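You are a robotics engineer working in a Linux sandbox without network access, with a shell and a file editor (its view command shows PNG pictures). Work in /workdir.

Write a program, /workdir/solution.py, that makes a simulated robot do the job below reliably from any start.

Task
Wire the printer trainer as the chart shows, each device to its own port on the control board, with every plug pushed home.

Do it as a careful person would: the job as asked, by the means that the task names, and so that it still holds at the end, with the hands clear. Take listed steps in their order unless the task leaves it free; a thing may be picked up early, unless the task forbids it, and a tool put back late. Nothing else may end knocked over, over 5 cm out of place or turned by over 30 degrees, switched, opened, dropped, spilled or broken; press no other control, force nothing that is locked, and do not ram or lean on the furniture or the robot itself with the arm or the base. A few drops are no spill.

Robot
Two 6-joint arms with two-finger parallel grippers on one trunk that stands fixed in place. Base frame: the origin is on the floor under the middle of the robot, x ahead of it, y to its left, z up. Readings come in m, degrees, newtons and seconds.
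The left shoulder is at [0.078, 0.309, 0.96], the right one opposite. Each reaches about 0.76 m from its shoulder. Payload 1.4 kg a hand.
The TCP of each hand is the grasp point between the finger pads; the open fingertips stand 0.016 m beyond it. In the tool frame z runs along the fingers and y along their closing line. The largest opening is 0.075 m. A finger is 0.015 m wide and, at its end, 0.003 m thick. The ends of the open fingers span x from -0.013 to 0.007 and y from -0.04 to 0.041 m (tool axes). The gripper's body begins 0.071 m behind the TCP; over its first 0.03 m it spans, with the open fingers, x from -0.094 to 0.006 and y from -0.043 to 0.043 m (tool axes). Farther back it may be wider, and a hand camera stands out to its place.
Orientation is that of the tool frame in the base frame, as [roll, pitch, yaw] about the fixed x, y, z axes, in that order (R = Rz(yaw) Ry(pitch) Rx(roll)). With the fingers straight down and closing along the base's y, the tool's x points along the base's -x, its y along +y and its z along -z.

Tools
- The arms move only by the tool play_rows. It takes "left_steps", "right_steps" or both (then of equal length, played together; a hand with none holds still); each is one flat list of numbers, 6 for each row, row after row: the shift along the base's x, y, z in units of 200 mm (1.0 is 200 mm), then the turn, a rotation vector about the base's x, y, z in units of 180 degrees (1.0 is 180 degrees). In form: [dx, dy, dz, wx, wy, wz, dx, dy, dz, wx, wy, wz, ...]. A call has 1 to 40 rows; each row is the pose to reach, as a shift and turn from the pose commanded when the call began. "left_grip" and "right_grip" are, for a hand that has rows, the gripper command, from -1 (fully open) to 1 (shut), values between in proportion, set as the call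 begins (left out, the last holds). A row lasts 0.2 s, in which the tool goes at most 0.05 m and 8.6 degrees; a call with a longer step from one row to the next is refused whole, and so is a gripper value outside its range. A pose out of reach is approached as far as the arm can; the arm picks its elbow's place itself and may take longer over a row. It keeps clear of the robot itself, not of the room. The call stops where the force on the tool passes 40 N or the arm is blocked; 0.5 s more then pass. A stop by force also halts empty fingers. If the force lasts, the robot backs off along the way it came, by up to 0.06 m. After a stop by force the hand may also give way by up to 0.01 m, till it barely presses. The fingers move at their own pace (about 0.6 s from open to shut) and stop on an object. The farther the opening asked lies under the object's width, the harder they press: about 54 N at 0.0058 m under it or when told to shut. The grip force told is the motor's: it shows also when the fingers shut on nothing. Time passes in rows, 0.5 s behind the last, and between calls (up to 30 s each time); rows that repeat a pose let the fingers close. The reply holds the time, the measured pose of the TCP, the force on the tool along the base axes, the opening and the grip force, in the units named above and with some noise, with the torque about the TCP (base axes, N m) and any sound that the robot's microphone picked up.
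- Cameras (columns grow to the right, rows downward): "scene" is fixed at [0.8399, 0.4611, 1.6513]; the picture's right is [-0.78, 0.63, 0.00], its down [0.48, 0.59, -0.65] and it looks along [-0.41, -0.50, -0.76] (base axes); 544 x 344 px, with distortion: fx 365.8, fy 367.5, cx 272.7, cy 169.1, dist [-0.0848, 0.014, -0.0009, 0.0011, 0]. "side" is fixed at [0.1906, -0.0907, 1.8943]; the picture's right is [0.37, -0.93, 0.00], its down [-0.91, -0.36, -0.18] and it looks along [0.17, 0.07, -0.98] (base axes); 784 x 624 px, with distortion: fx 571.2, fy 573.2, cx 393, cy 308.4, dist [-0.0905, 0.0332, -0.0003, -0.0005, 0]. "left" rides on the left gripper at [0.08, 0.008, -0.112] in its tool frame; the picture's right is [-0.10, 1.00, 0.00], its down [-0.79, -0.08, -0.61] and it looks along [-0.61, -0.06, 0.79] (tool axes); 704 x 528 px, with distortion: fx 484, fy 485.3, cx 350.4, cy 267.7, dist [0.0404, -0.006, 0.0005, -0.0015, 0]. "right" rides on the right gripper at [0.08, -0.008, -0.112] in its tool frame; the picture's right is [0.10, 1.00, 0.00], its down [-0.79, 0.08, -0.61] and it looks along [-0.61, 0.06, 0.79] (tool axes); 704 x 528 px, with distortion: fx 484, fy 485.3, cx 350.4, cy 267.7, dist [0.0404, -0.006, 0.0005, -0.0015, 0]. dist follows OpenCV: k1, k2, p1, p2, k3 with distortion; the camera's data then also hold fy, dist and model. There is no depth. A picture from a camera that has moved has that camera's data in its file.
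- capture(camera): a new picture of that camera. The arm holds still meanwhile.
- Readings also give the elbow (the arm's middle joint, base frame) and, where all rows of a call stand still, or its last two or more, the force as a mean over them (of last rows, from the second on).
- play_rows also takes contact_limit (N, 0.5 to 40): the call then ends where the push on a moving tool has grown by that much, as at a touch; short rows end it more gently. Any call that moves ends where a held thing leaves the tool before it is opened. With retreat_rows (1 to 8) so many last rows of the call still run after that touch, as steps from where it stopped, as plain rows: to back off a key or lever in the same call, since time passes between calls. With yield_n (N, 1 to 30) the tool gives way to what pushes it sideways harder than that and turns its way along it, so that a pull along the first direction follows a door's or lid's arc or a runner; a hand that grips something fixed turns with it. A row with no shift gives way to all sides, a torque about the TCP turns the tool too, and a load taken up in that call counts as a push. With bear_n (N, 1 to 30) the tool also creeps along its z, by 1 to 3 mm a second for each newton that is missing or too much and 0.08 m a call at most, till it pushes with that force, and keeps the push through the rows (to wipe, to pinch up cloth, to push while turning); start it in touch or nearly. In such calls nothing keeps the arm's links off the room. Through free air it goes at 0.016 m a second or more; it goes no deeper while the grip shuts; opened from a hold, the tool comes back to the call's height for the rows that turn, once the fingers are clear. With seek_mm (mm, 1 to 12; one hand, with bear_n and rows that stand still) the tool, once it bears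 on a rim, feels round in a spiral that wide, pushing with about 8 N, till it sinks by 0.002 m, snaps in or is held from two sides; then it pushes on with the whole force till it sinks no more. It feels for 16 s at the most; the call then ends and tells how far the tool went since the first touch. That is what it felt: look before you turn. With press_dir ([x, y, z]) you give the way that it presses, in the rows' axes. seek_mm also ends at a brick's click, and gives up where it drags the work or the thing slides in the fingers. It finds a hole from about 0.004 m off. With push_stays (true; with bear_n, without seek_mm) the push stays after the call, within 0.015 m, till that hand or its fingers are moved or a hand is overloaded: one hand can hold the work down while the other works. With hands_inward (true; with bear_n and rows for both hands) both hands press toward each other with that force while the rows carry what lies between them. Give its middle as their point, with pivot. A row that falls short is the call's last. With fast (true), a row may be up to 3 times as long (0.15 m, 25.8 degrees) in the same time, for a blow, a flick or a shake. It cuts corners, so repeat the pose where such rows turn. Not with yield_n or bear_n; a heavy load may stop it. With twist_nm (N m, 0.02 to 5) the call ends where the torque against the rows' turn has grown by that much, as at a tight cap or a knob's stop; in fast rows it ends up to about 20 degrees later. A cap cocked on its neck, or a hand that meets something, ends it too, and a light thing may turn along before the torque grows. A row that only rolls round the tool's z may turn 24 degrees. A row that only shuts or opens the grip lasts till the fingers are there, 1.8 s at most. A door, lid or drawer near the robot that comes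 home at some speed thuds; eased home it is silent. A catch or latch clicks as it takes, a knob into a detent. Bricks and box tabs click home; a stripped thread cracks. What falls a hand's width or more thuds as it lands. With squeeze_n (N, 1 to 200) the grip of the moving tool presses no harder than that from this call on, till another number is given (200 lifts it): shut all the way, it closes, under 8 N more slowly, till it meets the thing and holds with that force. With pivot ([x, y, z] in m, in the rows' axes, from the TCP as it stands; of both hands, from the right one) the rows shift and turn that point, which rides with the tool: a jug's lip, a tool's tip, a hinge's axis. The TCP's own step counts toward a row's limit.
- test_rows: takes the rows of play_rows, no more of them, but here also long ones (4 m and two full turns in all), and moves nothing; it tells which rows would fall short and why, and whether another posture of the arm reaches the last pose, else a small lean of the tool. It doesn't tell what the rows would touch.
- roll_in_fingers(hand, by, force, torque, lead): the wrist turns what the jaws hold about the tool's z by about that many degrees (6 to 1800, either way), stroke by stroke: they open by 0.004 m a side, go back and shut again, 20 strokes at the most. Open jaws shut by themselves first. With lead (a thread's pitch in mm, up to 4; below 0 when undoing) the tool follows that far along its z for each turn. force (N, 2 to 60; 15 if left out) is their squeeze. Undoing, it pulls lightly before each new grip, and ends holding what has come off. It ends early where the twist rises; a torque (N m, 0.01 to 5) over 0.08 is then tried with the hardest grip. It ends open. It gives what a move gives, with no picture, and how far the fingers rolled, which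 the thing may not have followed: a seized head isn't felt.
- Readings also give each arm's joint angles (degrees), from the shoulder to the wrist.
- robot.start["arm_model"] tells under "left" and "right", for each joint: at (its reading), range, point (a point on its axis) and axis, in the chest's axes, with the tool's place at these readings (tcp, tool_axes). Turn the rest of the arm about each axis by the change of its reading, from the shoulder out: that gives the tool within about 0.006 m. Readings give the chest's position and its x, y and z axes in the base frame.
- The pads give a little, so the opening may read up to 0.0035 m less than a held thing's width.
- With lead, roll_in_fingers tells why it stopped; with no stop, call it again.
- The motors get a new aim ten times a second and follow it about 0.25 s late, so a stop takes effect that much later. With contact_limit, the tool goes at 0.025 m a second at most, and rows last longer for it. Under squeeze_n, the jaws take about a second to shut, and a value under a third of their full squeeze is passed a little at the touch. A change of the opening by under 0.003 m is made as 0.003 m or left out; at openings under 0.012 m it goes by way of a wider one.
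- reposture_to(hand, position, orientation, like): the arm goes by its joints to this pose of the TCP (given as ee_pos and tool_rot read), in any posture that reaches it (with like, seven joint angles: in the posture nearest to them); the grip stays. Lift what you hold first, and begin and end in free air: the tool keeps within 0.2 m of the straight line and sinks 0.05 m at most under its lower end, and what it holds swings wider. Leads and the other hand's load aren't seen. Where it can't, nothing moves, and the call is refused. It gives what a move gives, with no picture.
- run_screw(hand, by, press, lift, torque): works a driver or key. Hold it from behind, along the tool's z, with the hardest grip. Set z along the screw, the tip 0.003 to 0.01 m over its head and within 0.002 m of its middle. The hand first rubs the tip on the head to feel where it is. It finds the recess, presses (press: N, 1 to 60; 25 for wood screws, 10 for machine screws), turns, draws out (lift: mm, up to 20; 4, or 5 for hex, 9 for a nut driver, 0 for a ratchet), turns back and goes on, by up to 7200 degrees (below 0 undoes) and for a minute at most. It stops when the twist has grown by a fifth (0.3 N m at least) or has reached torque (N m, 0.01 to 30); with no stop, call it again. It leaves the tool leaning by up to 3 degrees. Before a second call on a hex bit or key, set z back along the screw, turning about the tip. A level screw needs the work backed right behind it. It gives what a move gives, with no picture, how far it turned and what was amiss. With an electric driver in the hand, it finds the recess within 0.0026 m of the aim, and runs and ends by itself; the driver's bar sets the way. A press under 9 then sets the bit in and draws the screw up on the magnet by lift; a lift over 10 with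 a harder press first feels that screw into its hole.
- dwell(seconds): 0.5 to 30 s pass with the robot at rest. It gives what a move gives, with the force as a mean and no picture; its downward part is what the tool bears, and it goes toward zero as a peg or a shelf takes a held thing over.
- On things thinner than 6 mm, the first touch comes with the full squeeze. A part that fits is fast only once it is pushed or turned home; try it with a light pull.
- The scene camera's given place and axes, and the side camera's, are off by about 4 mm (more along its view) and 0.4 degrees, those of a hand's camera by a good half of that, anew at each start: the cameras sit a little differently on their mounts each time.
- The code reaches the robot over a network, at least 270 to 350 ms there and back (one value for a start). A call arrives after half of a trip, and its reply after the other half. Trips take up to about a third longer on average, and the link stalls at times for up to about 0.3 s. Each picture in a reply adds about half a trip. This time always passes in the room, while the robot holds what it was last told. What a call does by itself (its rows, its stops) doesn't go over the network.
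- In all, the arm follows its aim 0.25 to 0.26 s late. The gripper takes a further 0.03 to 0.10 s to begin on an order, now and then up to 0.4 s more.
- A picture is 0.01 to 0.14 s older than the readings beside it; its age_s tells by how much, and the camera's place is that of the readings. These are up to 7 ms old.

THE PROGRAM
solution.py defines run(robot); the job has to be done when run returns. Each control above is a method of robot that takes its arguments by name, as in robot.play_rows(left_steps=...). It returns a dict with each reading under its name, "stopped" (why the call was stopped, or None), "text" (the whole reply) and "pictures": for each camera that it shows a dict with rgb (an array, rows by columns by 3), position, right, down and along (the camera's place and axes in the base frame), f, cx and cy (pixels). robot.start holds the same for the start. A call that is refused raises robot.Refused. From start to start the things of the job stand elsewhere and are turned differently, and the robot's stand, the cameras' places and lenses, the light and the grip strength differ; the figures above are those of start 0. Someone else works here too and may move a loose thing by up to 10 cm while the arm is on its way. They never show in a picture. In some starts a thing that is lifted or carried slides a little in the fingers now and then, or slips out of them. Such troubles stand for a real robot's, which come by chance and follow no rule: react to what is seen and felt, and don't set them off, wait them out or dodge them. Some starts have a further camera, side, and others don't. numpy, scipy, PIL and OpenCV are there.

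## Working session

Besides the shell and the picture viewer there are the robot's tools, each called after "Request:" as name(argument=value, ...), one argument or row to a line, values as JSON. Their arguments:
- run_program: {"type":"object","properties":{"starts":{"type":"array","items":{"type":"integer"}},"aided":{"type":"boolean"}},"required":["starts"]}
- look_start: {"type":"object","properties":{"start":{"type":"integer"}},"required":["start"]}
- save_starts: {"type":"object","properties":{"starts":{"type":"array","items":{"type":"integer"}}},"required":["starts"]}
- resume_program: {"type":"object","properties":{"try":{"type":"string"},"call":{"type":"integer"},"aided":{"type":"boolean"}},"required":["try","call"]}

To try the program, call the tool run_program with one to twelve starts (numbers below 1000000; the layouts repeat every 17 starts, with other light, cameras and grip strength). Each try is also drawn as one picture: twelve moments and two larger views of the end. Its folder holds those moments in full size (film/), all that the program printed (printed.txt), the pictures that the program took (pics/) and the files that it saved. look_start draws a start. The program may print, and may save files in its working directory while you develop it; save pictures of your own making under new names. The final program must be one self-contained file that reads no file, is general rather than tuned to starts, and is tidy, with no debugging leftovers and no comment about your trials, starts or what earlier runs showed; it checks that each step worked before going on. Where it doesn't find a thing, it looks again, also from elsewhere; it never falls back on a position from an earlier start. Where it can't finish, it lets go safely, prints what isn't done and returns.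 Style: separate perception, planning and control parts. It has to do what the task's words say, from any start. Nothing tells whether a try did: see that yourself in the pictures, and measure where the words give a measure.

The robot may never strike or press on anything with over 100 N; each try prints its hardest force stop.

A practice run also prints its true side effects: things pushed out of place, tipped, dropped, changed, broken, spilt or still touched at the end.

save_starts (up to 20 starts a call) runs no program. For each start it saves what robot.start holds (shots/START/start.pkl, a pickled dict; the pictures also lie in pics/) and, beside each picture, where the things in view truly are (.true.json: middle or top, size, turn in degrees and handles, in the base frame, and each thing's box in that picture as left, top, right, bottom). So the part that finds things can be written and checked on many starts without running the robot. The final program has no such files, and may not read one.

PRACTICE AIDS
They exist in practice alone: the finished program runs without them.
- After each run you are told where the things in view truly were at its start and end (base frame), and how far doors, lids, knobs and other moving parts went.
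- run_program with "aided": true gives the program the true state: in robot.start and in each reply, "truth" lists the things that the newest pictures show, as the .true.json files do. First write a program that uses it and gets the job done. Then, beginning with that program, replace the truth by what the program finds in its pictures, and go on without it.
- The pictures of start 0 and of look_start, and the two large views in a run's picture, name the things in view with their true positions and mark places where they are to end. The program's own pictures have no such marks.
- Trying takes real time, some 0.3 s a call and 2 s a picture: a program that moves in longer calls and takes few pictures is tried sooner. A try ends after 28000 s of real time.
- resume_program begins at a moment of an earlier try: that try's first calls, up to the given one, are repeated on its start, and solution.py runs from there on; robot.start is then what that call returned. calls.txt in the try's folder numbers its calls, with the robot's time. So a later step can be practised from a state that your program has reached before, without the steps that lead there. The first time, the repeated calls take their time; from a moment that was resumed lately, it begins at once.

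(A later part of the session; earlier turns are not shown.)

```bash
cd /workdir; cat src/f_control.py; sed -n '/^class TrainerEdges/,$p' src/b_views.py
```

```text
# ======================================================================================= CONTROL

STIFFNESS = np.array([80, 80, 80, 10, 10, 10.0])  # N m / rad
GEAR_SAG = np.array([0.05, 0.05, 0.03, 0.45, 0.45, 0.45]) * DEG  # per N m; the readings do not show it
FRICTION_LAG = np.array([0.35, 1.55, 0.9, 0.75, 0.95, 0.87]) * DEG
WRIST_LEVER, WRIST_RATE = 0.22, 190.0  # m from the fingertips; N / m there
FULL_OPENING = 75 * MM


class Arm:
    """One arm, moved along joint paths with its friction and softness allowed for."""

    def __init__(self, robot, hand):
        self.robot, self.hand = robot, hand
        self.kinematics = Kinematics(robot.start, hand)
        self.heard = ''
        self.read(robot.start)
        self.command, self.adrift = self.q.copy(), True  # adrift: the robot's own command may differ from it
        self.lag = np.array([-FRICTION_LAG, FRICTION_LAG])
        self.blank = View(robot.start['pictures'][hand])
        self.mount = inv(self.kinematics.forward(self.q)) @ self.blank.pose
        self.blank.mask_hand(self.mount, LOOKING_GAP)
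        self.calibration = None
        self.whites = []
        self.correction = np.zeros(6)

    def read(self, reply):
        turn = Rotation.from_euler('xyz', reply[self.hand + '_tool_rot'], degrees=True).as_matrix()
        joints = self.kinematics.posture(reply[self.hand + '_joint angles'])
        solved = self.kinematics.inverse(pose(reply[self.hand + '_ee_pos'], turn))
        self.q = (joints + solved) / 2 if abs(solved - joints).max() < 0.3 * DEG else joints
        self.gap = reply[self.hand + '_finger_gap']
        self.force = np.array(reply[self.hand + '_ft_force'])
        self.heard += str(reply.get('heard', ''))

    def driven(self):
        return np.clip((self.command - self.q) / (0.6 * FRICTION_LAG), -1, 1)

    def sagged(self):
        """The joints' readings less what the gears give under the hand's push."""
        lead = self.command - self.q
        return self.q - GEAR_SAG * STIFFNESS * (lead - np.clip(lead, *self.lag))

    def tool(self):
        return nudged(self.calibration.tool(self.sagged(), self.driven()), self.correction)

    def posture(self, tool):
        q = self.calibration.posture(nudged(tool, -self.correction), margin=0)
        if np.isnan(q).any():
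            raise Setback('a pose is out of reach')
        return q

    def capture(self):
        reply = self.robot.capture(camera=self.hand)
        self.heard += str(reply.get('heard', ''))
        view = View(reply['pictures'][self.hand])
        self.q = self.kinematics.inverse(view.pose @ inv(self.mount))
        return view

    def look(self, scene, hold=None):
        """Takes a picture, learns from it where the hand truly is, and gives its evidence."""
        view, mount = self.capture(), self.calibration.mount()
        view.mask_hand(mount, self.gap)
        clear = view.clear
        if hold is not None:
            view.clear = clear & ~view.outline([Plug(hold.colour, hold.frame()).solid()], mount, 10)
        view.registered = self.calibration.update(view, self.sagged(), self.driven(), TrainerEdges(scene))
        view.clear, view.tool = clear, view.pose @ inv(self.calibration.mount())
        self.correction = offset(view.tool, self.calibration.tool(self.sagged(), self.driven()))
        white = plate_white(view) if view.registered else None
        if white is not None:
            self.whites.append(white)
        return Evidence(view, np.median(self.whites, 0) if self.whites else np.percentile(view.rgb, 95, (0, 1)), scene)

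    def play(self, commands, opening=None, hold=0, **options):
        """Sends joint commands as rows."""
        low, high = self.kinematics.limits
        rows = [self.command]
        for goal in np.clip(np.reshape(commands, (-1, 6)), low + 0.3 * DEG, high - 0.3 * DEG):
            step = offset(*self.kinematics.forward(np.array([goal, rows[-1]])))
            count = 1 + int(max(norm(step[:3]) / 0.046, norm(step[3:]) / 0.14, abs(goal - rows[-1]).max() / 0.2))
            rows += list(np.linspace(rows[-1], goal, count + 1)[1:])
        rows = np.array(rows[1:] + rows[-1:] * hold)
        if opening is not None:
            options[self.hand + '_grip'] = float(np.clip(1 - 2 * opening / FULL_OPENING, -1, 1))
        for part in np.array_split(rows, (len(rows) - 1) // 40 + 1):
            steps = offset(self.kinematics.forward(part), self.kinematics.forward(self.command))
            options[self.hand + '_steps'] = (steps / np.repeat([0.2, np.pi], 3)).ravel().tolist()
            reply = self.robot.play_rows(**options)
            self.read(reply)
            self.command = part[-1]
            if reply['stopped'] or any('out of reach' in key for key in reply):
                self.command, self.adrift = self.q.copy(), True
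                raise Setback(f'the {self.hand} arm was stopped')

    def with_lag(self, path):
        """Commands that lead each joint by its friction, and the way each joint ends up moving."""
        commands, at, way = [], self.q, np.zeros(6)
        for q in path:
            moves = abs(q - at) > 0.12 * DEG
            way, at = np.where(moves, np.sign(q - at), way), np.where(moves, q, at)
            commands.append(at + np.where(way > 0, self.lag[1], self.lag[0]) * abs(way))
        return np.array(commands), way

    def follow(self, path, hold=2, **options):
        """Moves along joint postures through free air, and notes the lag that each joint showed."""
        start = self.q
        commands, way = self.with_lag(path)
        self.play(commands, hold=hold, **options)
        lag = self.command - self.q
        if hold and abs(lag).max() > 7 * DEG:
            self.command, self.adrift = self.q.copy(), True
            self.restate()
            raise Setback(f'the {self.hand} arm is held back')
        if self.adrift:
            return self.restate()
        for j in np.flatnonzero((hold > 0) & (way != 0) & (abs(self.q - start) > 0.4 * DEG)):
            self.lag[int(way[j] > 0), j] = way[j] * np.clip(way[j] * lag[j], 0.4 * FRICTION_LAG[j], 1.8 * FRICTION_LAG[j])

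    def restate(self):
        """Gives the robot the command as a pose, where rows only ever tell changes."""
        tool = self.kinematics.forward(self.command)
        try:
            self.read(self.robot.reposture_to(
                hand=self.hand, position=tool[:3, 3].tolist(), like=self.kinematics.readings(self.command).tolist(),
                orientation=Rotation.from_matrix(tool[:3, :3]).as_euler('xyz', degrees=True).tolist()))
            self.adrift = False
        except self.robot.Refused:
            pass  # it is tried again after the next move

    def travel(self, relief, goal, height, **options):
        """Moves over everything to a posture or a tool pose; friction alone can stop a move, so it tries twice."""
        self.correction = np.zeros(6)
        goal, room = goal if goal.ndim == 1 else self.posture(goal), Room(self.calibration, relief)
        with suppress(Setback):
            return self.follow(plan_path(room, self.q, goal, height, self.gap), **options)
        self.follow(plan_path(room, self.q, goal, height, self.gap), **options)

    def line(self, goal, step=8 * MM, **options):
        """Moves the tool straight to a pose, by this much a row."""
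        start = self.tool()
        change = offset(goal, start)
        count = 1 + int(max(norm(change[:3]) / step, norm(change[3:]) / (6 * step)))
        self.follow(self.posture(nudged(start, np.outer(np.arange(1, count + 1) / count, change))), **options)

    def rise(self, by, step=8 * MM, **options):
        """Lifts the hand straight up, however it has to tilt for that."""
        count = 1 + int(by / step)
        start = (self.kinematics.forward(self.q) @ pose(PINCH))[:3, 3]
        places = start + np.outer(np.arange(1, count + 1) / count, by * UP)
        self.follow(bent(self.kinematics, np.tile(self.q, (count, 1)), places), **options)

    def relax(self):
        """Takes the lead out of the command, so that no joint creeps on."""
        self.play(self.q + 0.3 * np.clip(self.command - self.q, -FRICTION_LAG, FRICTION_LAG))

    def landing(self, point, place):
        """Turns of the shoulder and the two wrist joints that bring a point of the tool to a place."""
        q = self.q.copy()
        for _ in range(3):
            at = carry(nudged(self.calibration.tool(q, self.driven()), self.correction), [point])[0]
            q[[1, 3, 4]] += np.linalg.solve(self.kinematics.jacobian(q, point)[:3, [1, 3, 4]], place - at)
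        return q - self.q

    def line_up(self, point, place, tolerance, tries):
        """Trims the wrist until a dip of the shoulder alone lands a point of the tool on a place.

        The big joints stick and jump by millimetres; the wrist's short levers make finer steps.
        """
        for _ in range(tries):
            change = self.landing(point, place) * [0, 0, 0, 1, 1, 0]
            change *= abs(change) * WRIST_LEVER > tolerance
            if not change.any():
                break
            way, goal = np.sign(change), self.q + change
            lead = np.where(way > 0, self.lag[1], self.lag[0]) * abs(way)
            rest = np.where(way != 0, goal + 0.4 * lead, self.command)
            self.play([np.where(way != 0, goal + lead, rest)] * 4 + [rest])
            for j in np.flatnonzero(way):
                self.lag[int(way[j] > 0), j] += 0.6 * np.clip(goal[j] - self.q[j], -0.3 * DEG, 0.3 * DEG)

    def lower(self, point, place, tolerance, tries, dips=1, beyond=0.0):
        """Brings a point of the tool exactly down on a place a few millimetres below it."""
        self.line_up(point, place, tolerance, tries)
        command = self.command.copy()
        command[1] = self.q[1] + self.lag[1, 1]
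        for _ in range(dips):
            dip = self.landing(point, place)[1] + beyond
            if dip < 0.15 * DEG:
                break
            command[1] += dip
            self.play(np.linspace(self.command, command, 4)[1:], hold=2)

    def leads(self, q, point, forces):
        """How far the command must lead postures for a point of the tool to push with these forces."""
        forces = np.asarray(forces) @ self.calibration.place()[:3, :3].T
        return (forces[..., None, :] @ self.kinematics.jacobian(q, point)[..., :3, :])[..., 0, :] * (1 / STIFFNESS + GEAR_SAG)

    def shove(self, tools, point, forces):
        """Moves through tool poses while a point of the tool pushes with a force, or one for each."""
        postures, sag = self.posture(tools), self.q - self.sagged()
        self.play(self.with_lag(postures + sag)[0] - sag + self.leads(postures, point, forces), hold=2)

    def sink(self, by):
        """Aims straight down by this much; tells whether something bore the hand well short of that."""
        tools = shifted(np.tile(self.tool(), (6, 1, 1)), np.outer(np.arange(1, 7) / 6, -by * UP))
        self.shove(tools, PINCH, 0 * UP)
        return self.tool()[2, 3] - tools[-1, 2, 3] > 6 * MM

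    def unload(self):
        """Stops pushing."""
        with suppress(Setback):
            self.play(self.q)

    def jaws(self, opening, squeeze=200, hold=3):
        self.play([], opening=opening, hold=hold, squeeze_n=squeeze)

    def press(self, q, point, forces):
        """Makes a point of the tool push with one force after the other, from where it was at posture q."""
        self.play(q + self.leads(q, point, forces) + np.eye(6)[1] * self.lag[1, 1], hold=1)

    def hears(self, sound):
        """Whether the sound has been heard since it was last asked for."""
        heard, self.heard = sound in self.heard, self.heard.replace(sound, '')
        return heard
class TrainerEdges:
    """Points on the level edges of the plate, the board and the sockets, with their bright sides."""

    def __init__(self, scene):
        rows = [self.rectangle(np.r_[part[:, :2].mean(0), part[1, 2]], (part[1] - part[0])[:2] / 2, count, 4 * MM, *kind)
                for part, count, kind in ((PLATE, 40, (-1, 0)), (BOARD, 30, (1, -1)))]
        for socket in scene.sockets:
            if not socket.filled:
                rows.append(self.rectangle(socket.mouth, socket.hole(), 4, 1.2 * MM, 1, 0))
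            if socket.mouth[0] < BOARD[1, 0]:
                rows.append(self.rectangle(socket.mouth, socket.shell(), 4, 2 * MM, -1, 1))
                rows.append(self.rectangle(np.r_[socket.mouth[:2], BOARD[1, 2]], socket.shell(), 4, 2 * MM, -1, -1))
        rows = np.vstack(rows)
        self.relief = scene.relief()
        self.points, self.bright, self.facing = rows[:, :3], rows[:, 3:6], rows[:, 6]

    @staticmethod
    def rectangle(middle, half, count, margin, outward, facing):
        """facing: +1 or -1 if the edge shows only from its bright or its dark side, else 0."""
        axes = np.eye(3)
        return [np.r_[middle + side * half[a] * axes[a] + t * axes[1 - a], side * outward * axes[a], facing]
                for a in (0, 1) for side in (-1, 1)
                for t in np.linspace(margin - half[1 - a], half[1 - a] - margin, count)]

    def seen(self, view, camera):
        """Indices, pixels and picture normals of the points that the camera should see."""
        pixels = view.project(self.points, camera)
        along = view.project(self.points + np.cross(UP, self.bright) * MM, camera) - pixels
        across = view.project(self.points + self.bright * MM, camera) - pixels
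        normals = unit(np.c_[-along[:, 1], along[:, 0]])
        normals *= np.sign((normals * across).sum(1))[:, None]
        sight = camera[:3, 3] - self.points
        shown = ((sample(view.clear, pixels) > 0.99) & (sight @ camera[:3, 2] < -0.03)
                 & (self.facing * (sight * self.bright).sum(1) >= 0))
        line = self.points[:, None] + unit(sight)[:, None] * np.arange(15, 70, 4)[:, None] * MM
        shown &= self.relief.clearance(line).min(1) > 0
        return np.flatnonzero(shown), pixels[shown], normals[shown]

    def search(self, view, camera):
        """Wide search for the camera's pose: shifts of the picture at several rolls and distances."""
        reach = 45
        layers = np.pad(edge_layers(view), [[0], [reach + 1], [reach + 1]])
        best, found = -1, camera
        for roll, ahead in grid(np.arange(-9, 9.1, 1.5) * DEG, [-0.018, 0, 0.018]):
            trial = camera @ pose([0, 0, ahead], about(2, roll))
            _, pixels, normals = self.seen(view, trial)
            votes = np.zeros((2 * reach + 1,) * 2, np.float32)
            for (u, v), k in zip(np.round(pixels / 2).astype(int) + 1, layer_of(normals)):
                votes += layers[k, v:v + 2 * reach + 1, u:u + 2 * reach + 1]
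            if votes.max() > best:
                v, u = np.array(np.unravel_index(votes.argmax(), votes.shape)) - reach
                best, found = votes.max(), trial @ pose(turn=rotation(np.array([v, -u, 0]) * 1.74 / view.lens[0, 0]))
        return found

    def scatter(self, view, camera, spread):
        """Near search for the camera's pose: the best of many that are drawn round it, and then round the best."""
        index, pixels, normals = self.seen(view, camera)
        slope = np.array([view.project(self.points[index], c) - pixels for c in nudged(camera, np.eye(6) * 1e-6)]) / 1e-6
        layers, root = edge_layers(view), np.linalg.cholesky(spread).T
        random, steps = np.random.default_rng(0), np.zeros((30, 6))
        for width in (1, 0.35, 0.15):
            steps = np.r_[steps, np.repeat(steps, 100, 0) + width * random.standard_normal((3000, 6))]
            u, v = np.clip((pixels + np.tensordot(steps @ root, slope, 1)) / 2 + 0.5, 0, np.array(layers.shape[:0:-1]) - 1).astype(int).T
            scores = layers[layer_of(normals)[:, None], v, u].sum(0) - 0.5 * (steps ** 2).sum(1)
            steps = steps[np.argsort(-scores)[:30]]
        return nudged(camera, steps[0] @ root)

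    def fit(self, view, camera, expected, spread, reaches):
        """Draws the camera's pose onto the edges.  Gives the pose, its information and the share matched."""
        soft, plain = np.log(blurred(view.rgb[..., 0], 0.7) + 12), blurred(view.rgb[..., 0], 0.6) / 100
        weight, information, share = inv(spread), np.zeros((6, 6)), 0.0
        for reach in reaches:
            index, pixels, normals = self.seen(view, camera)
            if len(index) < 12:
                return expected, np.zeros((6, 6)), 0.0
            pixels, found = rising_edges(soft if reach > 2 else plain, pixels, normals, reach)
            points, pixels, normals = self.points[index[found]], pixels[found], normals[found]
            for _ in range(4):
                misses = np.array([((view.project(points, c) - pixels) * normals).sum(1)
                                   for c in nudged(camera, np.eye(7, 6, -1) * 1e-6)])
                slope = (misses[1:] - misses[0]) / 1e-6
                trust = 1 / (1 + (misses[0] / (0.2 * reach)) ** 2)
                information = (slope * trust) @ slope.T
                pull = slope @ (trust * misses[0]) + weight @ offset(camera, expected)
                camera = nudged(camera, -np.linalg.solve(information + weight, pull))
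            share = (abs(misses[0]) < 0.7).sum() / len(index)
        return camera, information, share


def edge_layers(view):
    """How clearly the picture steps from dark to bright, at half size, for sixteen directions."""
    image = cv2.pyrDown(np.log(blurred(view.rgb[..., 0], 0.7) + 12))
    gx, gy = cv2.Sobel(image, cv2.CV_32F, 1, 0) / 8, cv2.Sobel(image, cv2.CV_32F, 0, 1) / 8
    size = np.hypot(gx, gy) + 1e-6
    strength = ramp(size, 0, 0.12) * view.clear[::2, ::2]
    layers = [strength * ramp((gx * np.cos(angle) + gy * np.sin(angle)) / size, 0.8, 1) for angle in np.arange(16) * np.pi / 8]
    return np.array([blurred(cv2.dilate(layer.astype(np.float32), np.ones((3, 3))), 1) for layer in layers])


def layer_of(normals):
    return np.round(bearing(normals) * 8 / np.pi).astype(int) % 16


def rising_edges(image, pixels, normals, reach):
    """The strongest step from dark to bright along each normal, and whether there is one."""
    steps = np.arange(-reach - 1, reach + 1.01, 0.5)
    line = pixels[:, None] + steps[:, None] * normals[:, None]
    along = np.c_[-normals[:, 1], normals[:, 0]][:, None]
    profile = np.mean([sample(image, line + k * along, np.nan) for k in (-1, 0, 1)], 0)
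    rise = np.nan_to_num(profile[:, 2:] - profile[:, :-2])
    peak = (rise[:, 1:-1] >= rise[:, :-2]) & (rise[:, 1:-1] > rise[:, 2:])
    score = peak * np.minimum(rise[:, 1:-1], 0.3) * (1 - 0.5 * abs(steps[2:-2]) / reach)
    best = score.argmax(1)
    before, top, after = (rise[np.arange(len(best)), best + k] for k in (0, 1, 2))
    shift = steps[best + 2] + 0.25 * (before - after) / np.minimum(before - 2 * top + after, -1e-9)
    return pixels + np.clip(shift, -reach, reach)[:, None] * normals, score.max(1) > 0.03


class Calibration:
    """Where an arm truly is, learnt from its camera's pictures of the trainer (a Kalman filter).

    The state holds each joint's offset, sag and play, the camera's mount and the trainer's place.
    """

    def __init__(self, kinematics, trainer, mount):
        self.kinematics, self.trainer, self.nominal_mount = kinematics, trainer, mount
        self.state = np.r_[np.zeros(6), 0, 0.05, -0.1, 0.55, 0.4, 0, 0.2, 0.07, 0.02, 0.1, 0.1, 0.1, np.zeros(10)] * DEG
        self.spread = np.diag(np.r_[np.array([1.5, 1.5, 1.5, 2.5, 3, 3, 0.01, 0.1, 0.15, 0.4, 0.4, 0.1] + [0.1] * 6) * DEG,
                                    [2 * MM] * 3, [0.25 * DEG] * 3, 12 * MM, 12 * MM, 4 * MM, 2 * DEG] ** 2)
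        self.pictures = 0

    def errors(self, q, driven, state):
        return state[..., :6] + state[..., 6:12] * self.kinematics.weight_torque(q) - state[..., 12:18] * driven

    def place(self, state=None):
        """The trainer's pose in the base frame."""
        state = self.state if state is None else state
        return nudged(self.trainer, np.insert(state[..., 24:], [3, 3], 0, -1))

    def mount(self, state=None):
        state = self.state if state is None else state
        return self.nominal_mount @ nudged(np.eye(4), state[..., 18:24])

    def tool(self, q, driven=0, state=None):
        """True tool poses for joint readings; driven tells which way each motor presses (-1 to 1)."""
        state = self.state if state is None else state
        return inv(self.place(state)) @ self.kinematics.forward(q + self.errors(q, driven, state))

    def posture(self, tool, driven=0, margin=4 * DEG):
        """Joint readings that give these true tool poses; NaN where they are out of reach."""
        q = self.kinematics.inverse(self.place() @ tool)
        q = q - self.errors(np.nan_to_num(q), driven, self.state)
        low, high = self.kinematics.limits
        within = ((q > low + margin) & (q < high - margin)).all(-1) & (q[..., 2] > 25 * DEG)
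        return np.where(within[..., None], q, np.nan)

    def update(self, view, q, driven, edges):
        """Sets the view's pose, from the trainer's edges as far as they show, and learns from it."""
        def predict(state):
            states = state + np.eye(29, 28, -1) * 1e-6
            cameras = self.tool(q, driven, states) @ self.mount(states)
            return cameras[0], offset(cameras[1:], cameras[0]).T / 1e-6

        expected, slope = predict(self.state)
        noise = slope[:, :6] @ slope[:, :6].T * (0.07 * DEG) ** 2
        spread = slope @ self.spread @ slope.T + noise
        view.pose = expected
        if self.pictures < 3:
            camera, information, share = edges.fit(view, edges.search(view, expected), expected, spread, (8, 6, 4, 3, 2, 2))
        else:
            camera, information, share = edges.fit(view, expected, expected, spread, (7, 4, 3, 2, 2))
        step = offset(camera, expected)
        view.share, view.step = share, step
        if share < (0.5 if self.pictures < 4 else 0.35) or step @ inv(spread) @ step > 60:
            return False
        before, predicted = self.state, expected
        for _ in range(3):
            total = slope @ self.spread @ slope.T + noise + inv(information + np.eye(6))
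            gain = self.spread @ slope.T @ inv(total)
            self.state = before + gain @ (offset(camera, predicted) + slope @ (self.state - before))
            predicted, slope = predict(self.state)
        self.spread = self.spread - gain @ total @ gain.T
        self.pictures += 1
        view.pose = camera
        return True
```

```bash
cd /workdir; cat dev/mkhold.py; cat dev/hook.py; cat dev/mk3.sh; cat dev/ed.py; sed -n '1,/^def find_trainer/p' src/b_views.py | head -120
```

```text
# labelled in-hand crops -> data/holds_RUN.pkl
exec(open('/workdir/dev/t27.py').read().split("def job(name)")[0])
def true_hold(R,n,guess):
    e=R.entry(n); T=e['tool']; p=carry(T,[PINCH])[0]; tr=R.truth(n)
    if not tr: return None
    name,c,yaw,tilt=min(tr,key=lambda t:norm(t[1]-p))
    if norm(c-p)>.025: return None
    down=-T[2,:3]; mid=np.arctan2(down[0],down[2]); k=np.cos(tilt*DEG)/np.hypot(down[0],down[2])
    d=np.arccos(min(k,1)); th=mid+d if guess>mid-10*DEG else mid-d
    return carry(inv(T),[c])[0]+.5*MM*np.array([np.sin(th),0,np.cos(th)])*-1,th,d>14*DEG and abs(down[1])<.25 or d>30*DEG
def job(name):
    try: R,C=cases(name)
    except Exception as x: print(name,x); return []
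    out=[]
    for n,mid,th,side,q,g in C:
        if n not in R.F or n not in R.idx: continue
        v=R.view(n); h=replace(R.hold(n),sideways=side); t=true_hold(R,n,th*DEG)
        if t is None: continue
        c=v.project(carry(v.tool,[[0,0,12*MM]]))[0].astype(int)-[70,130]
        v.rgb=v.rgb[c[1]:c[1]+260,c[0]:c[0]+140].copy(); v.clear=None; v.lens[:2,2]-=c
        z=carry(v.tool,[Hold('black',mid,th*DEG).tip()])[0,2]-2*MM
        out.append(dict(name=name,n=n,view=v.__dict__,prior=(h.colour,h.middle,h.angle,side),old=(mid,th*DEG,q),true=t,floor=min((0,.012,.0221),key=lambda f:abs(f-z)) if g else None,reg=R.entry(n)['registered'],stack=R.entry(n)['stack']))
    return out
if __name__=='__main__':
    for r in sys.argv[1:]:
        O=sum(Pool(2).map(job,[r+'_%s'%re.search(r'start(\d+)',d)[1] for d in sorted(glob.glob('/workdir/runs/%s_start*'%r))]),[]); pickle.dump(O,open('data/holds_%s.pkl'%r,'wb')); print(r,len(O),sum(o['true'][2] for o in O),sum(o['prior'][3] for o in O))


import traceback
LOG=[]; ROBOT=[None]; STACK=[]
def P(*a): print('%4d %6.1f'%(ROBOT[0].n,ROBOT[0].t),'  '*len(STACK),*a)
def mm(x): return np.round(np.asarray(x)*1e3,1)
def ang(F):
    z=F[:3,2]; d=np.arctan2(z[1],z[0]); dip=np.arcsin(np.clip(-z[2],-1,1)); M=plug_turn(d,dip).T@F[:3,:3]; return np.round(np.r_[d,dip,(np.arctan2(M[1,0],M[0,0])+np.pi/4)%np.pi-np.pi/4]/DEG)
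def hl(T): return np.round([bearing(np.cross(T[:3,1],UP))/DEG,np.arcsin(np.clip(T[2,0]/np.hypot(T[2,0],T[2,2]),-1,1))/DEG,np.arcsin(T[2,1])/DEG])
def truth_near(job,p):
    T=ROBOT[0].truth
    if not T: return ''
    if CENTRE[0] is None:
        B=job.arms[0].calibration.place(); CENTRE[0]=np.array([round((B[0,3]-.01)/.05)*.05+.01,round((B[1,3]-.01)/.05)*.05+.01,.74])
    c=[(np.array(t['centre'])-CENTRE[0],t) for t in T if 'plug' in t['name']]
    if not c: return ''
    c,t=min(c,key=lambda c:norm(c[0]-p)); return '[err %s yaw %s tilt %s]'%(mm(p-c),t['yaw'],t['tilt']) if norm(p-c)<.025 else '[no truth]'
CENTRE=[None]
def sp(job,p): return '%s %s %s q%.2f/%s %s %s'%(p.colour,mm(p.middle()).round(),ang(p.frame),p.quality,getattr(p,'views',''),truth_near(job,p.middle()),np.round(getattr(p,'why',[]),3) if hasattr(p,'why') else '')
def sh(h): return 'hold %s %.1f%s%s'%(mm(h.middle),h.angle/DEG,' side'*bool(h.sideways),' G'*bool(h.gauged)) if h else 'none'
def wrap(cls,name,before=None,after=None):
    f=getattr(cls,name)
    def g(self,*a,**k):
        if before: P(name,before(self,*a,**k))
        STACK.append(name); t=time.process_time()
        try: r=f(self,*a,**k)
        except Setback as e: STACK.pop(); P('!!',name,e) if not hasattr(e,'told') else None; e.told=1; raise
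        STACK.pop()
        if after:
            o=after(self,r,*a,**k)
            if o is not None: P(name,'->',o)
        return r
    setattr(cls,name,g)
def logged(job,s):
    v=s.view; a=job.arm
    LOG.append(dict(n=ROBOT[0].n,hand=a.hand,pose=v.pose,tool=v.tool,registered=v.registered,gap=a.gap,white=s.white,mount=a.calibration.mount(),filled=[k.filled for k in job.scene.sockets],chart=job.scene.chart,stack=list(STACK),truth=ROBOT[0].truth,
        hold=job.hold and (job.hold.colour,job.hold.middle,job.hold.angle,job.hold.sideways),state=a.calibration.state,trainer=a.calibration.trainer,q=a.q,loose=[(p.colour,p.frame) for p in job.scene.loose],before=[(p.colour,p.frame) for p in job.before]))
    return '%s %s %s %s share %.2f step %s'%(a.hand,mm(v.tool[:3,3]).round(),hl(v.tool),'' if v.registered else 'UNREG',getattr(v,'share',0),mm(norm(v.step[:3])))
wrap(Job,'look',None,logged)
wrap(Job,'round',lambda j,s,a:'======== %s anchor %s'%([k.name for k in s],a and a.name))
wrap(Job,'locate_chart',None,lambda j,r:None if j.scene.chart is None else (mm(j.scene.chart[:3,3]),round(bearing(j.scene.chart[:3,2])/DEG)))
wrap(Job,'check_sockets',lambda j,s:'',lambda j,r,s:' '.join('%s:%s%s'%(k.name,k.quality and round(k.quality,2),'*'*int(k.filled)) for k in j.scene.sockets))
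wrap(Job,'note_plugs',None,lambda j,r,c,*a:''.join('\n'+' '*22+sp(j,p) for p in r) if r else None)
wrap(Job,'mates',None,lambda j,r,a,ps,*x:([np.round(p.why,3).tolist() for p in ps if hasattr(p,'why')],[ps.index(p) for p in r]))
wrap(Job,'choose_grasp',None,lambda j,r,*a:'%s %s cost %.1f %s %s open %.0f %s'%(r[0].hand,mm(r[1].middle()).round(),r[2].cost,hl(r[2].tool),sh(r[2].hold),r[2].opening*1e3,'CABLE'*r[2].by_cable))
wrap(Job,'take',lambda j,*a:'',lambda j,r,*a:'gap %.1f'%(j.arm.gap*1e3))
wrap(Job,"inspect",None,lambda j,r,s,*a,**k:'%s q%.2f tip %s gap %.1f %s'%(sh(j.hold),j.quality,mm(carry(s.view.tool,[j.hold.tip()])[0]),j.arm.gap*1e3,truth_near(j,carry(s.view.tool,[j.hold.middle])[0])))
wrap(Job,'refind',None,lambda j,r,*a:sp(j,r))
wrap(Job,'approach',None,lambda j,r,*a:'%s %s'%(hl(r[1].tool),sh(r[1].hold)))
wrap(Arm,'restate',lambda a:(a.command-a.q)/DEG,lambda a,r:((a.command-a.q)/DEG,a.adrift))
wrap(Job,'pivot',lambda j,*a:'')
DIAG=True
def diag(j,s):
    if not DIAG: return ''
    for cam in (j.arm.hand,'scene'):
        r=ROBOT[0].capture(camera=cam); j.arm.heard+=str(r.get('heard','')); T=r.get('truth')
        if T is None: return ''
        truth_near(j,s.mouth)
        c=[(np.array(t['centre'])-CENTRE[0]-s.mouth-9.5*MM*UP,t) for t in T if 'plug' in t['name']]
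        c=[x for x in c if norm(x[0])<.025]
        if c:
            c,t=min(c,key=lambda c:norm(c[0])); return 'TRUE %s yaw %.0f tilt %d'%(mm(c).round(),(t['yaw']+90)%180-90,t['tilt'])
    return 'TRUE none'
wrap(Job,'push_home',None,lambda j,r,s:('SNAP ' if 'snap' in j.arm.heard else 'MISS ')+diag(j,s))
wrap(Job,'feel_corner',None,lambda j,r,w:'missed' if r is None else '%s wall %s'%(mm(r.foot-w.foot),mm(w.foot).round()))
wrap(Job,'swivel',None,lambda j,r,w,g:'goal %.0f %s'%(g/DEG,sh(j.hold)))
wrap(Job,'gauge',None,lambda j,r,s:sh(j.hold))
wrap(Job,'sweep',None,lambda j,r,s:j.sweeps)
wrap(Job,'insert',None,lambda j,r,*a:r and 'SEATED '+r.name)
wrap(Arm,'sink',None,lambda a,r,by:'%.0f %s'%(by*1e3,r))
wrap(Job,'enter',None,lambda j,r,s,e:'%s %s %s %s'%(s.name,r,mm(j.tip_from(s)),diag(j,s)))
wrap(Job,'lay_down',lambda j,*a:'',lambda j,r,*a:sp(j,j.scene.loose[-1]))
wrap(Job,'park',None,None)
wrap(Arm,'lower',None,lambda a,r,pt,pl,*x,**k:'off %s F %s'%(mm(carry(a.tool(),[pt])[0]-pl),a.force))
wrap(Arm,'press',None,lambda a,r,q,pt,F:'%d tip %s'%(-F[-1][2],mm(carry(a.tool(),[pt])[0])))
wrap(Arm,'shove',None,lambda a,r,g,p,F:'%.1f off %s %s F %s'%(norm(np.reshape(F,(-1,3))[-1]),mm(offset(a.tool()@pose(SWIVEL),g[-1]@pose(SWIVEL))[:3]),hl(a.tool()),a.force))
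wrap(Arm,'jaws',None,lambda a,r,*x:'gap %.1f'%(a.gap*1e3) if x[1:2]==(20,) else None)
wrap(Arm,'travel',None,lambda a,r,*x,**k:'lag %s F %s'%((a.command-a.q)/DEG,a.force) if abs((a.command-a.q)/FRICTION_LAG).max()>2.5 and k.get('hold',2) or norm(a.force)>12 else None)
_read=Arm.read
def read(self,reply):
    if reply.get('heard') and ROBOT[0]: P('HEARD',reply['heard'])
    _read(self,reply)
Arm.read=read
_realign=realign_plug
def realign_plug(p,s):
    r=_realign(p,s); P('realign',mm(r.middle()-p.middle()),'q%.2f'%r.quality) if r.quality<.5 or norm(r.middle()-p.middle())>.002 else None; return r
_run=run
def run(robot):
    sys.stdout=open('out.txt','w',buffering=1); ROBOT[0]=Count(robot); t=time.process_time()
    try: _run(ROBOT[0])
    except Exception: print(traceback.format_exc())
    finally:
        pickle.dump(LOG,open('log.pkl','wb')); import resource; P('end, cpu %.0f real %.0f mem %.0f'%(time.process_time()-t,time.time()-T0,resource.getrusage(0).ru_maxrss/1e3))
cd /workdir; cat src/*.py dev/dbg.py dev/hook.py > solution.py; for a in "$@"; do echo "$a" >> solution.py; done; python3 -c "exec(open('solution.py').read())"
def edit(path,*pairs):
    path='/workdir/'+path; s=open(path).read()
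    for a,b in zip(pairs[::2],pairs[1::2]):
        if isinstance(a,tuple):
            i=s.index(a[0]); j=s.index(a[1],i+1) if a[1] else len(s); s=s[:i]+b+s[j:]
        else:
            assert s.count(a)==1,(path,s.count(a),a); s=s.replace(a,b)
    open(path,'w').write(s)


# ==================================================================================== PERCEPTION
# ---------------------------------------------------------------------------------------- pictures

class View:
    """A picture, rid of its distortion, and the pose of its camera (x right, y down, z along)."""

    def __init__(self, picture):
        self.lens = np.array([[picture['f'], 0, picture['cx']],
                              [0, picture.get('fy', picture['f']), picture['cy']], [0, 0, 1.0]])
        source = cv2.initUndistortRectifyMap(self.lens, np.array(picture.get('dist', np.zeros(5)), float), None,
                                             self.lens, picture['rgb'].shape[1::-1], cv2.CV_32FC1)
        self.rgb = cv2.remap(picture['rgb'], *source, cv2.INTER_CUBIC, borderMode=cv2.BORDER_REPLICATE)
        self.pose = pose(picture['position'], squared_up(np.c_[picture['right'], picture['down'], picture['along']]))
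        self.clear = np.ones(self.rgb.shape[:2], bool)  # not hidden by the hand

    def project(self, points, camera=None):
        camera = self.pose if camera is None else camera
        return self.pixels((points - camera[:3, 3]) @ camera[:3, :3])

    def pixels(self, local):
        return local[..., :2] / np.maximum(local[..., 2:], 1e-3) * np.diag(self.lens)[:2] + self.lens[:2, 2]

    def rays(self, pixels):
        flat = (pixels - self.lens[:2, 2]) / np.diag(self.lens)[:2]
        return unit(np.c_[flat, np.ones(len(flat))] @ self.pose[:3, :3].T)

    def at_height(self, pixels, height):
        rays = self.rays(pixels)
        return self.pose[:3, 3] + rays * ((height - self.pose[2, 3]) / np.minimum(rays[:, 2], -1e-3))[:, None]

    def outline(self, solids, camera=None, margin=0):
        """Mask of convex solids, each given by its corners."""
        mask = np.zeros(self.clear.shape, np.uint8)
        for solid in solids:
            pixels = np.clip(self.project(solid.reshape(-1, 3), camera), -5000, 5000)
            cv2.fillConvexPoly(mask, cv2.convexHull(np.round(pixels).astype(np.int32)), 1)
        return cv2.dilate(mask, np.ones((2 * margin + 1,) * 2, np.uint8)) > 0

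    def mask_hand(self, mount, gap):
        fingers = [finger_sections(gap, side) for side in (-1, 1)]
        self.clear = ~self.outline([f[i:i + 2] for f in fingers for i in range(len(f) - 1)], mount, 7)
        self.clear[410:] = self.clear[:4] = self.clear[:, :6] = self.clear[:, -6:] = False


def packed(image):
    """Values from 0 to 1 as bytes, to save room."""
    return (np.clip(image, 0, 1) * 254 + 0.5).astype(np.uint8)


def sample(image, pixels, outside=0.0):
    """A mask, a packed image or one of floats, read between its pixels for an array (..., 2) of places."""
    flat, full = pixels.reshape(-1, 2).astype(np.float32), 254 if image.dtype == np.uint8 else 1
    rows = np.resize(flat, (len(flat) // 1024 + 1, 1024, 2))
    values = cv2.remap(image.view(np.uint8) if image.dtype == bool else image, rows, None, cv2.INTER_LINEAR,
                       borderValue=(outside * full,) * 4)
    values = values.reshape((-1,) + image.shape[2:])[:len(flat)] / np.float32(full)
    return values.reshape(pixels.shape[:-1] + image.shape[2:])


def blurred(image, sigma):
    return cv2.GaussianBlur(image.astype(np.float32), (0, 0), sigma)


# ---------------------------------------------------------------------------------------- trainer

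def greenness(view):
    red, green, blue = np.moveaxis(blurred(view.rgb, 0.6), -1, 0) + 3
    return ramp(green / red, 1.25, 1.6) * ramp(green / blue, 1.1, 1.3)


def find_trainer(views):
```

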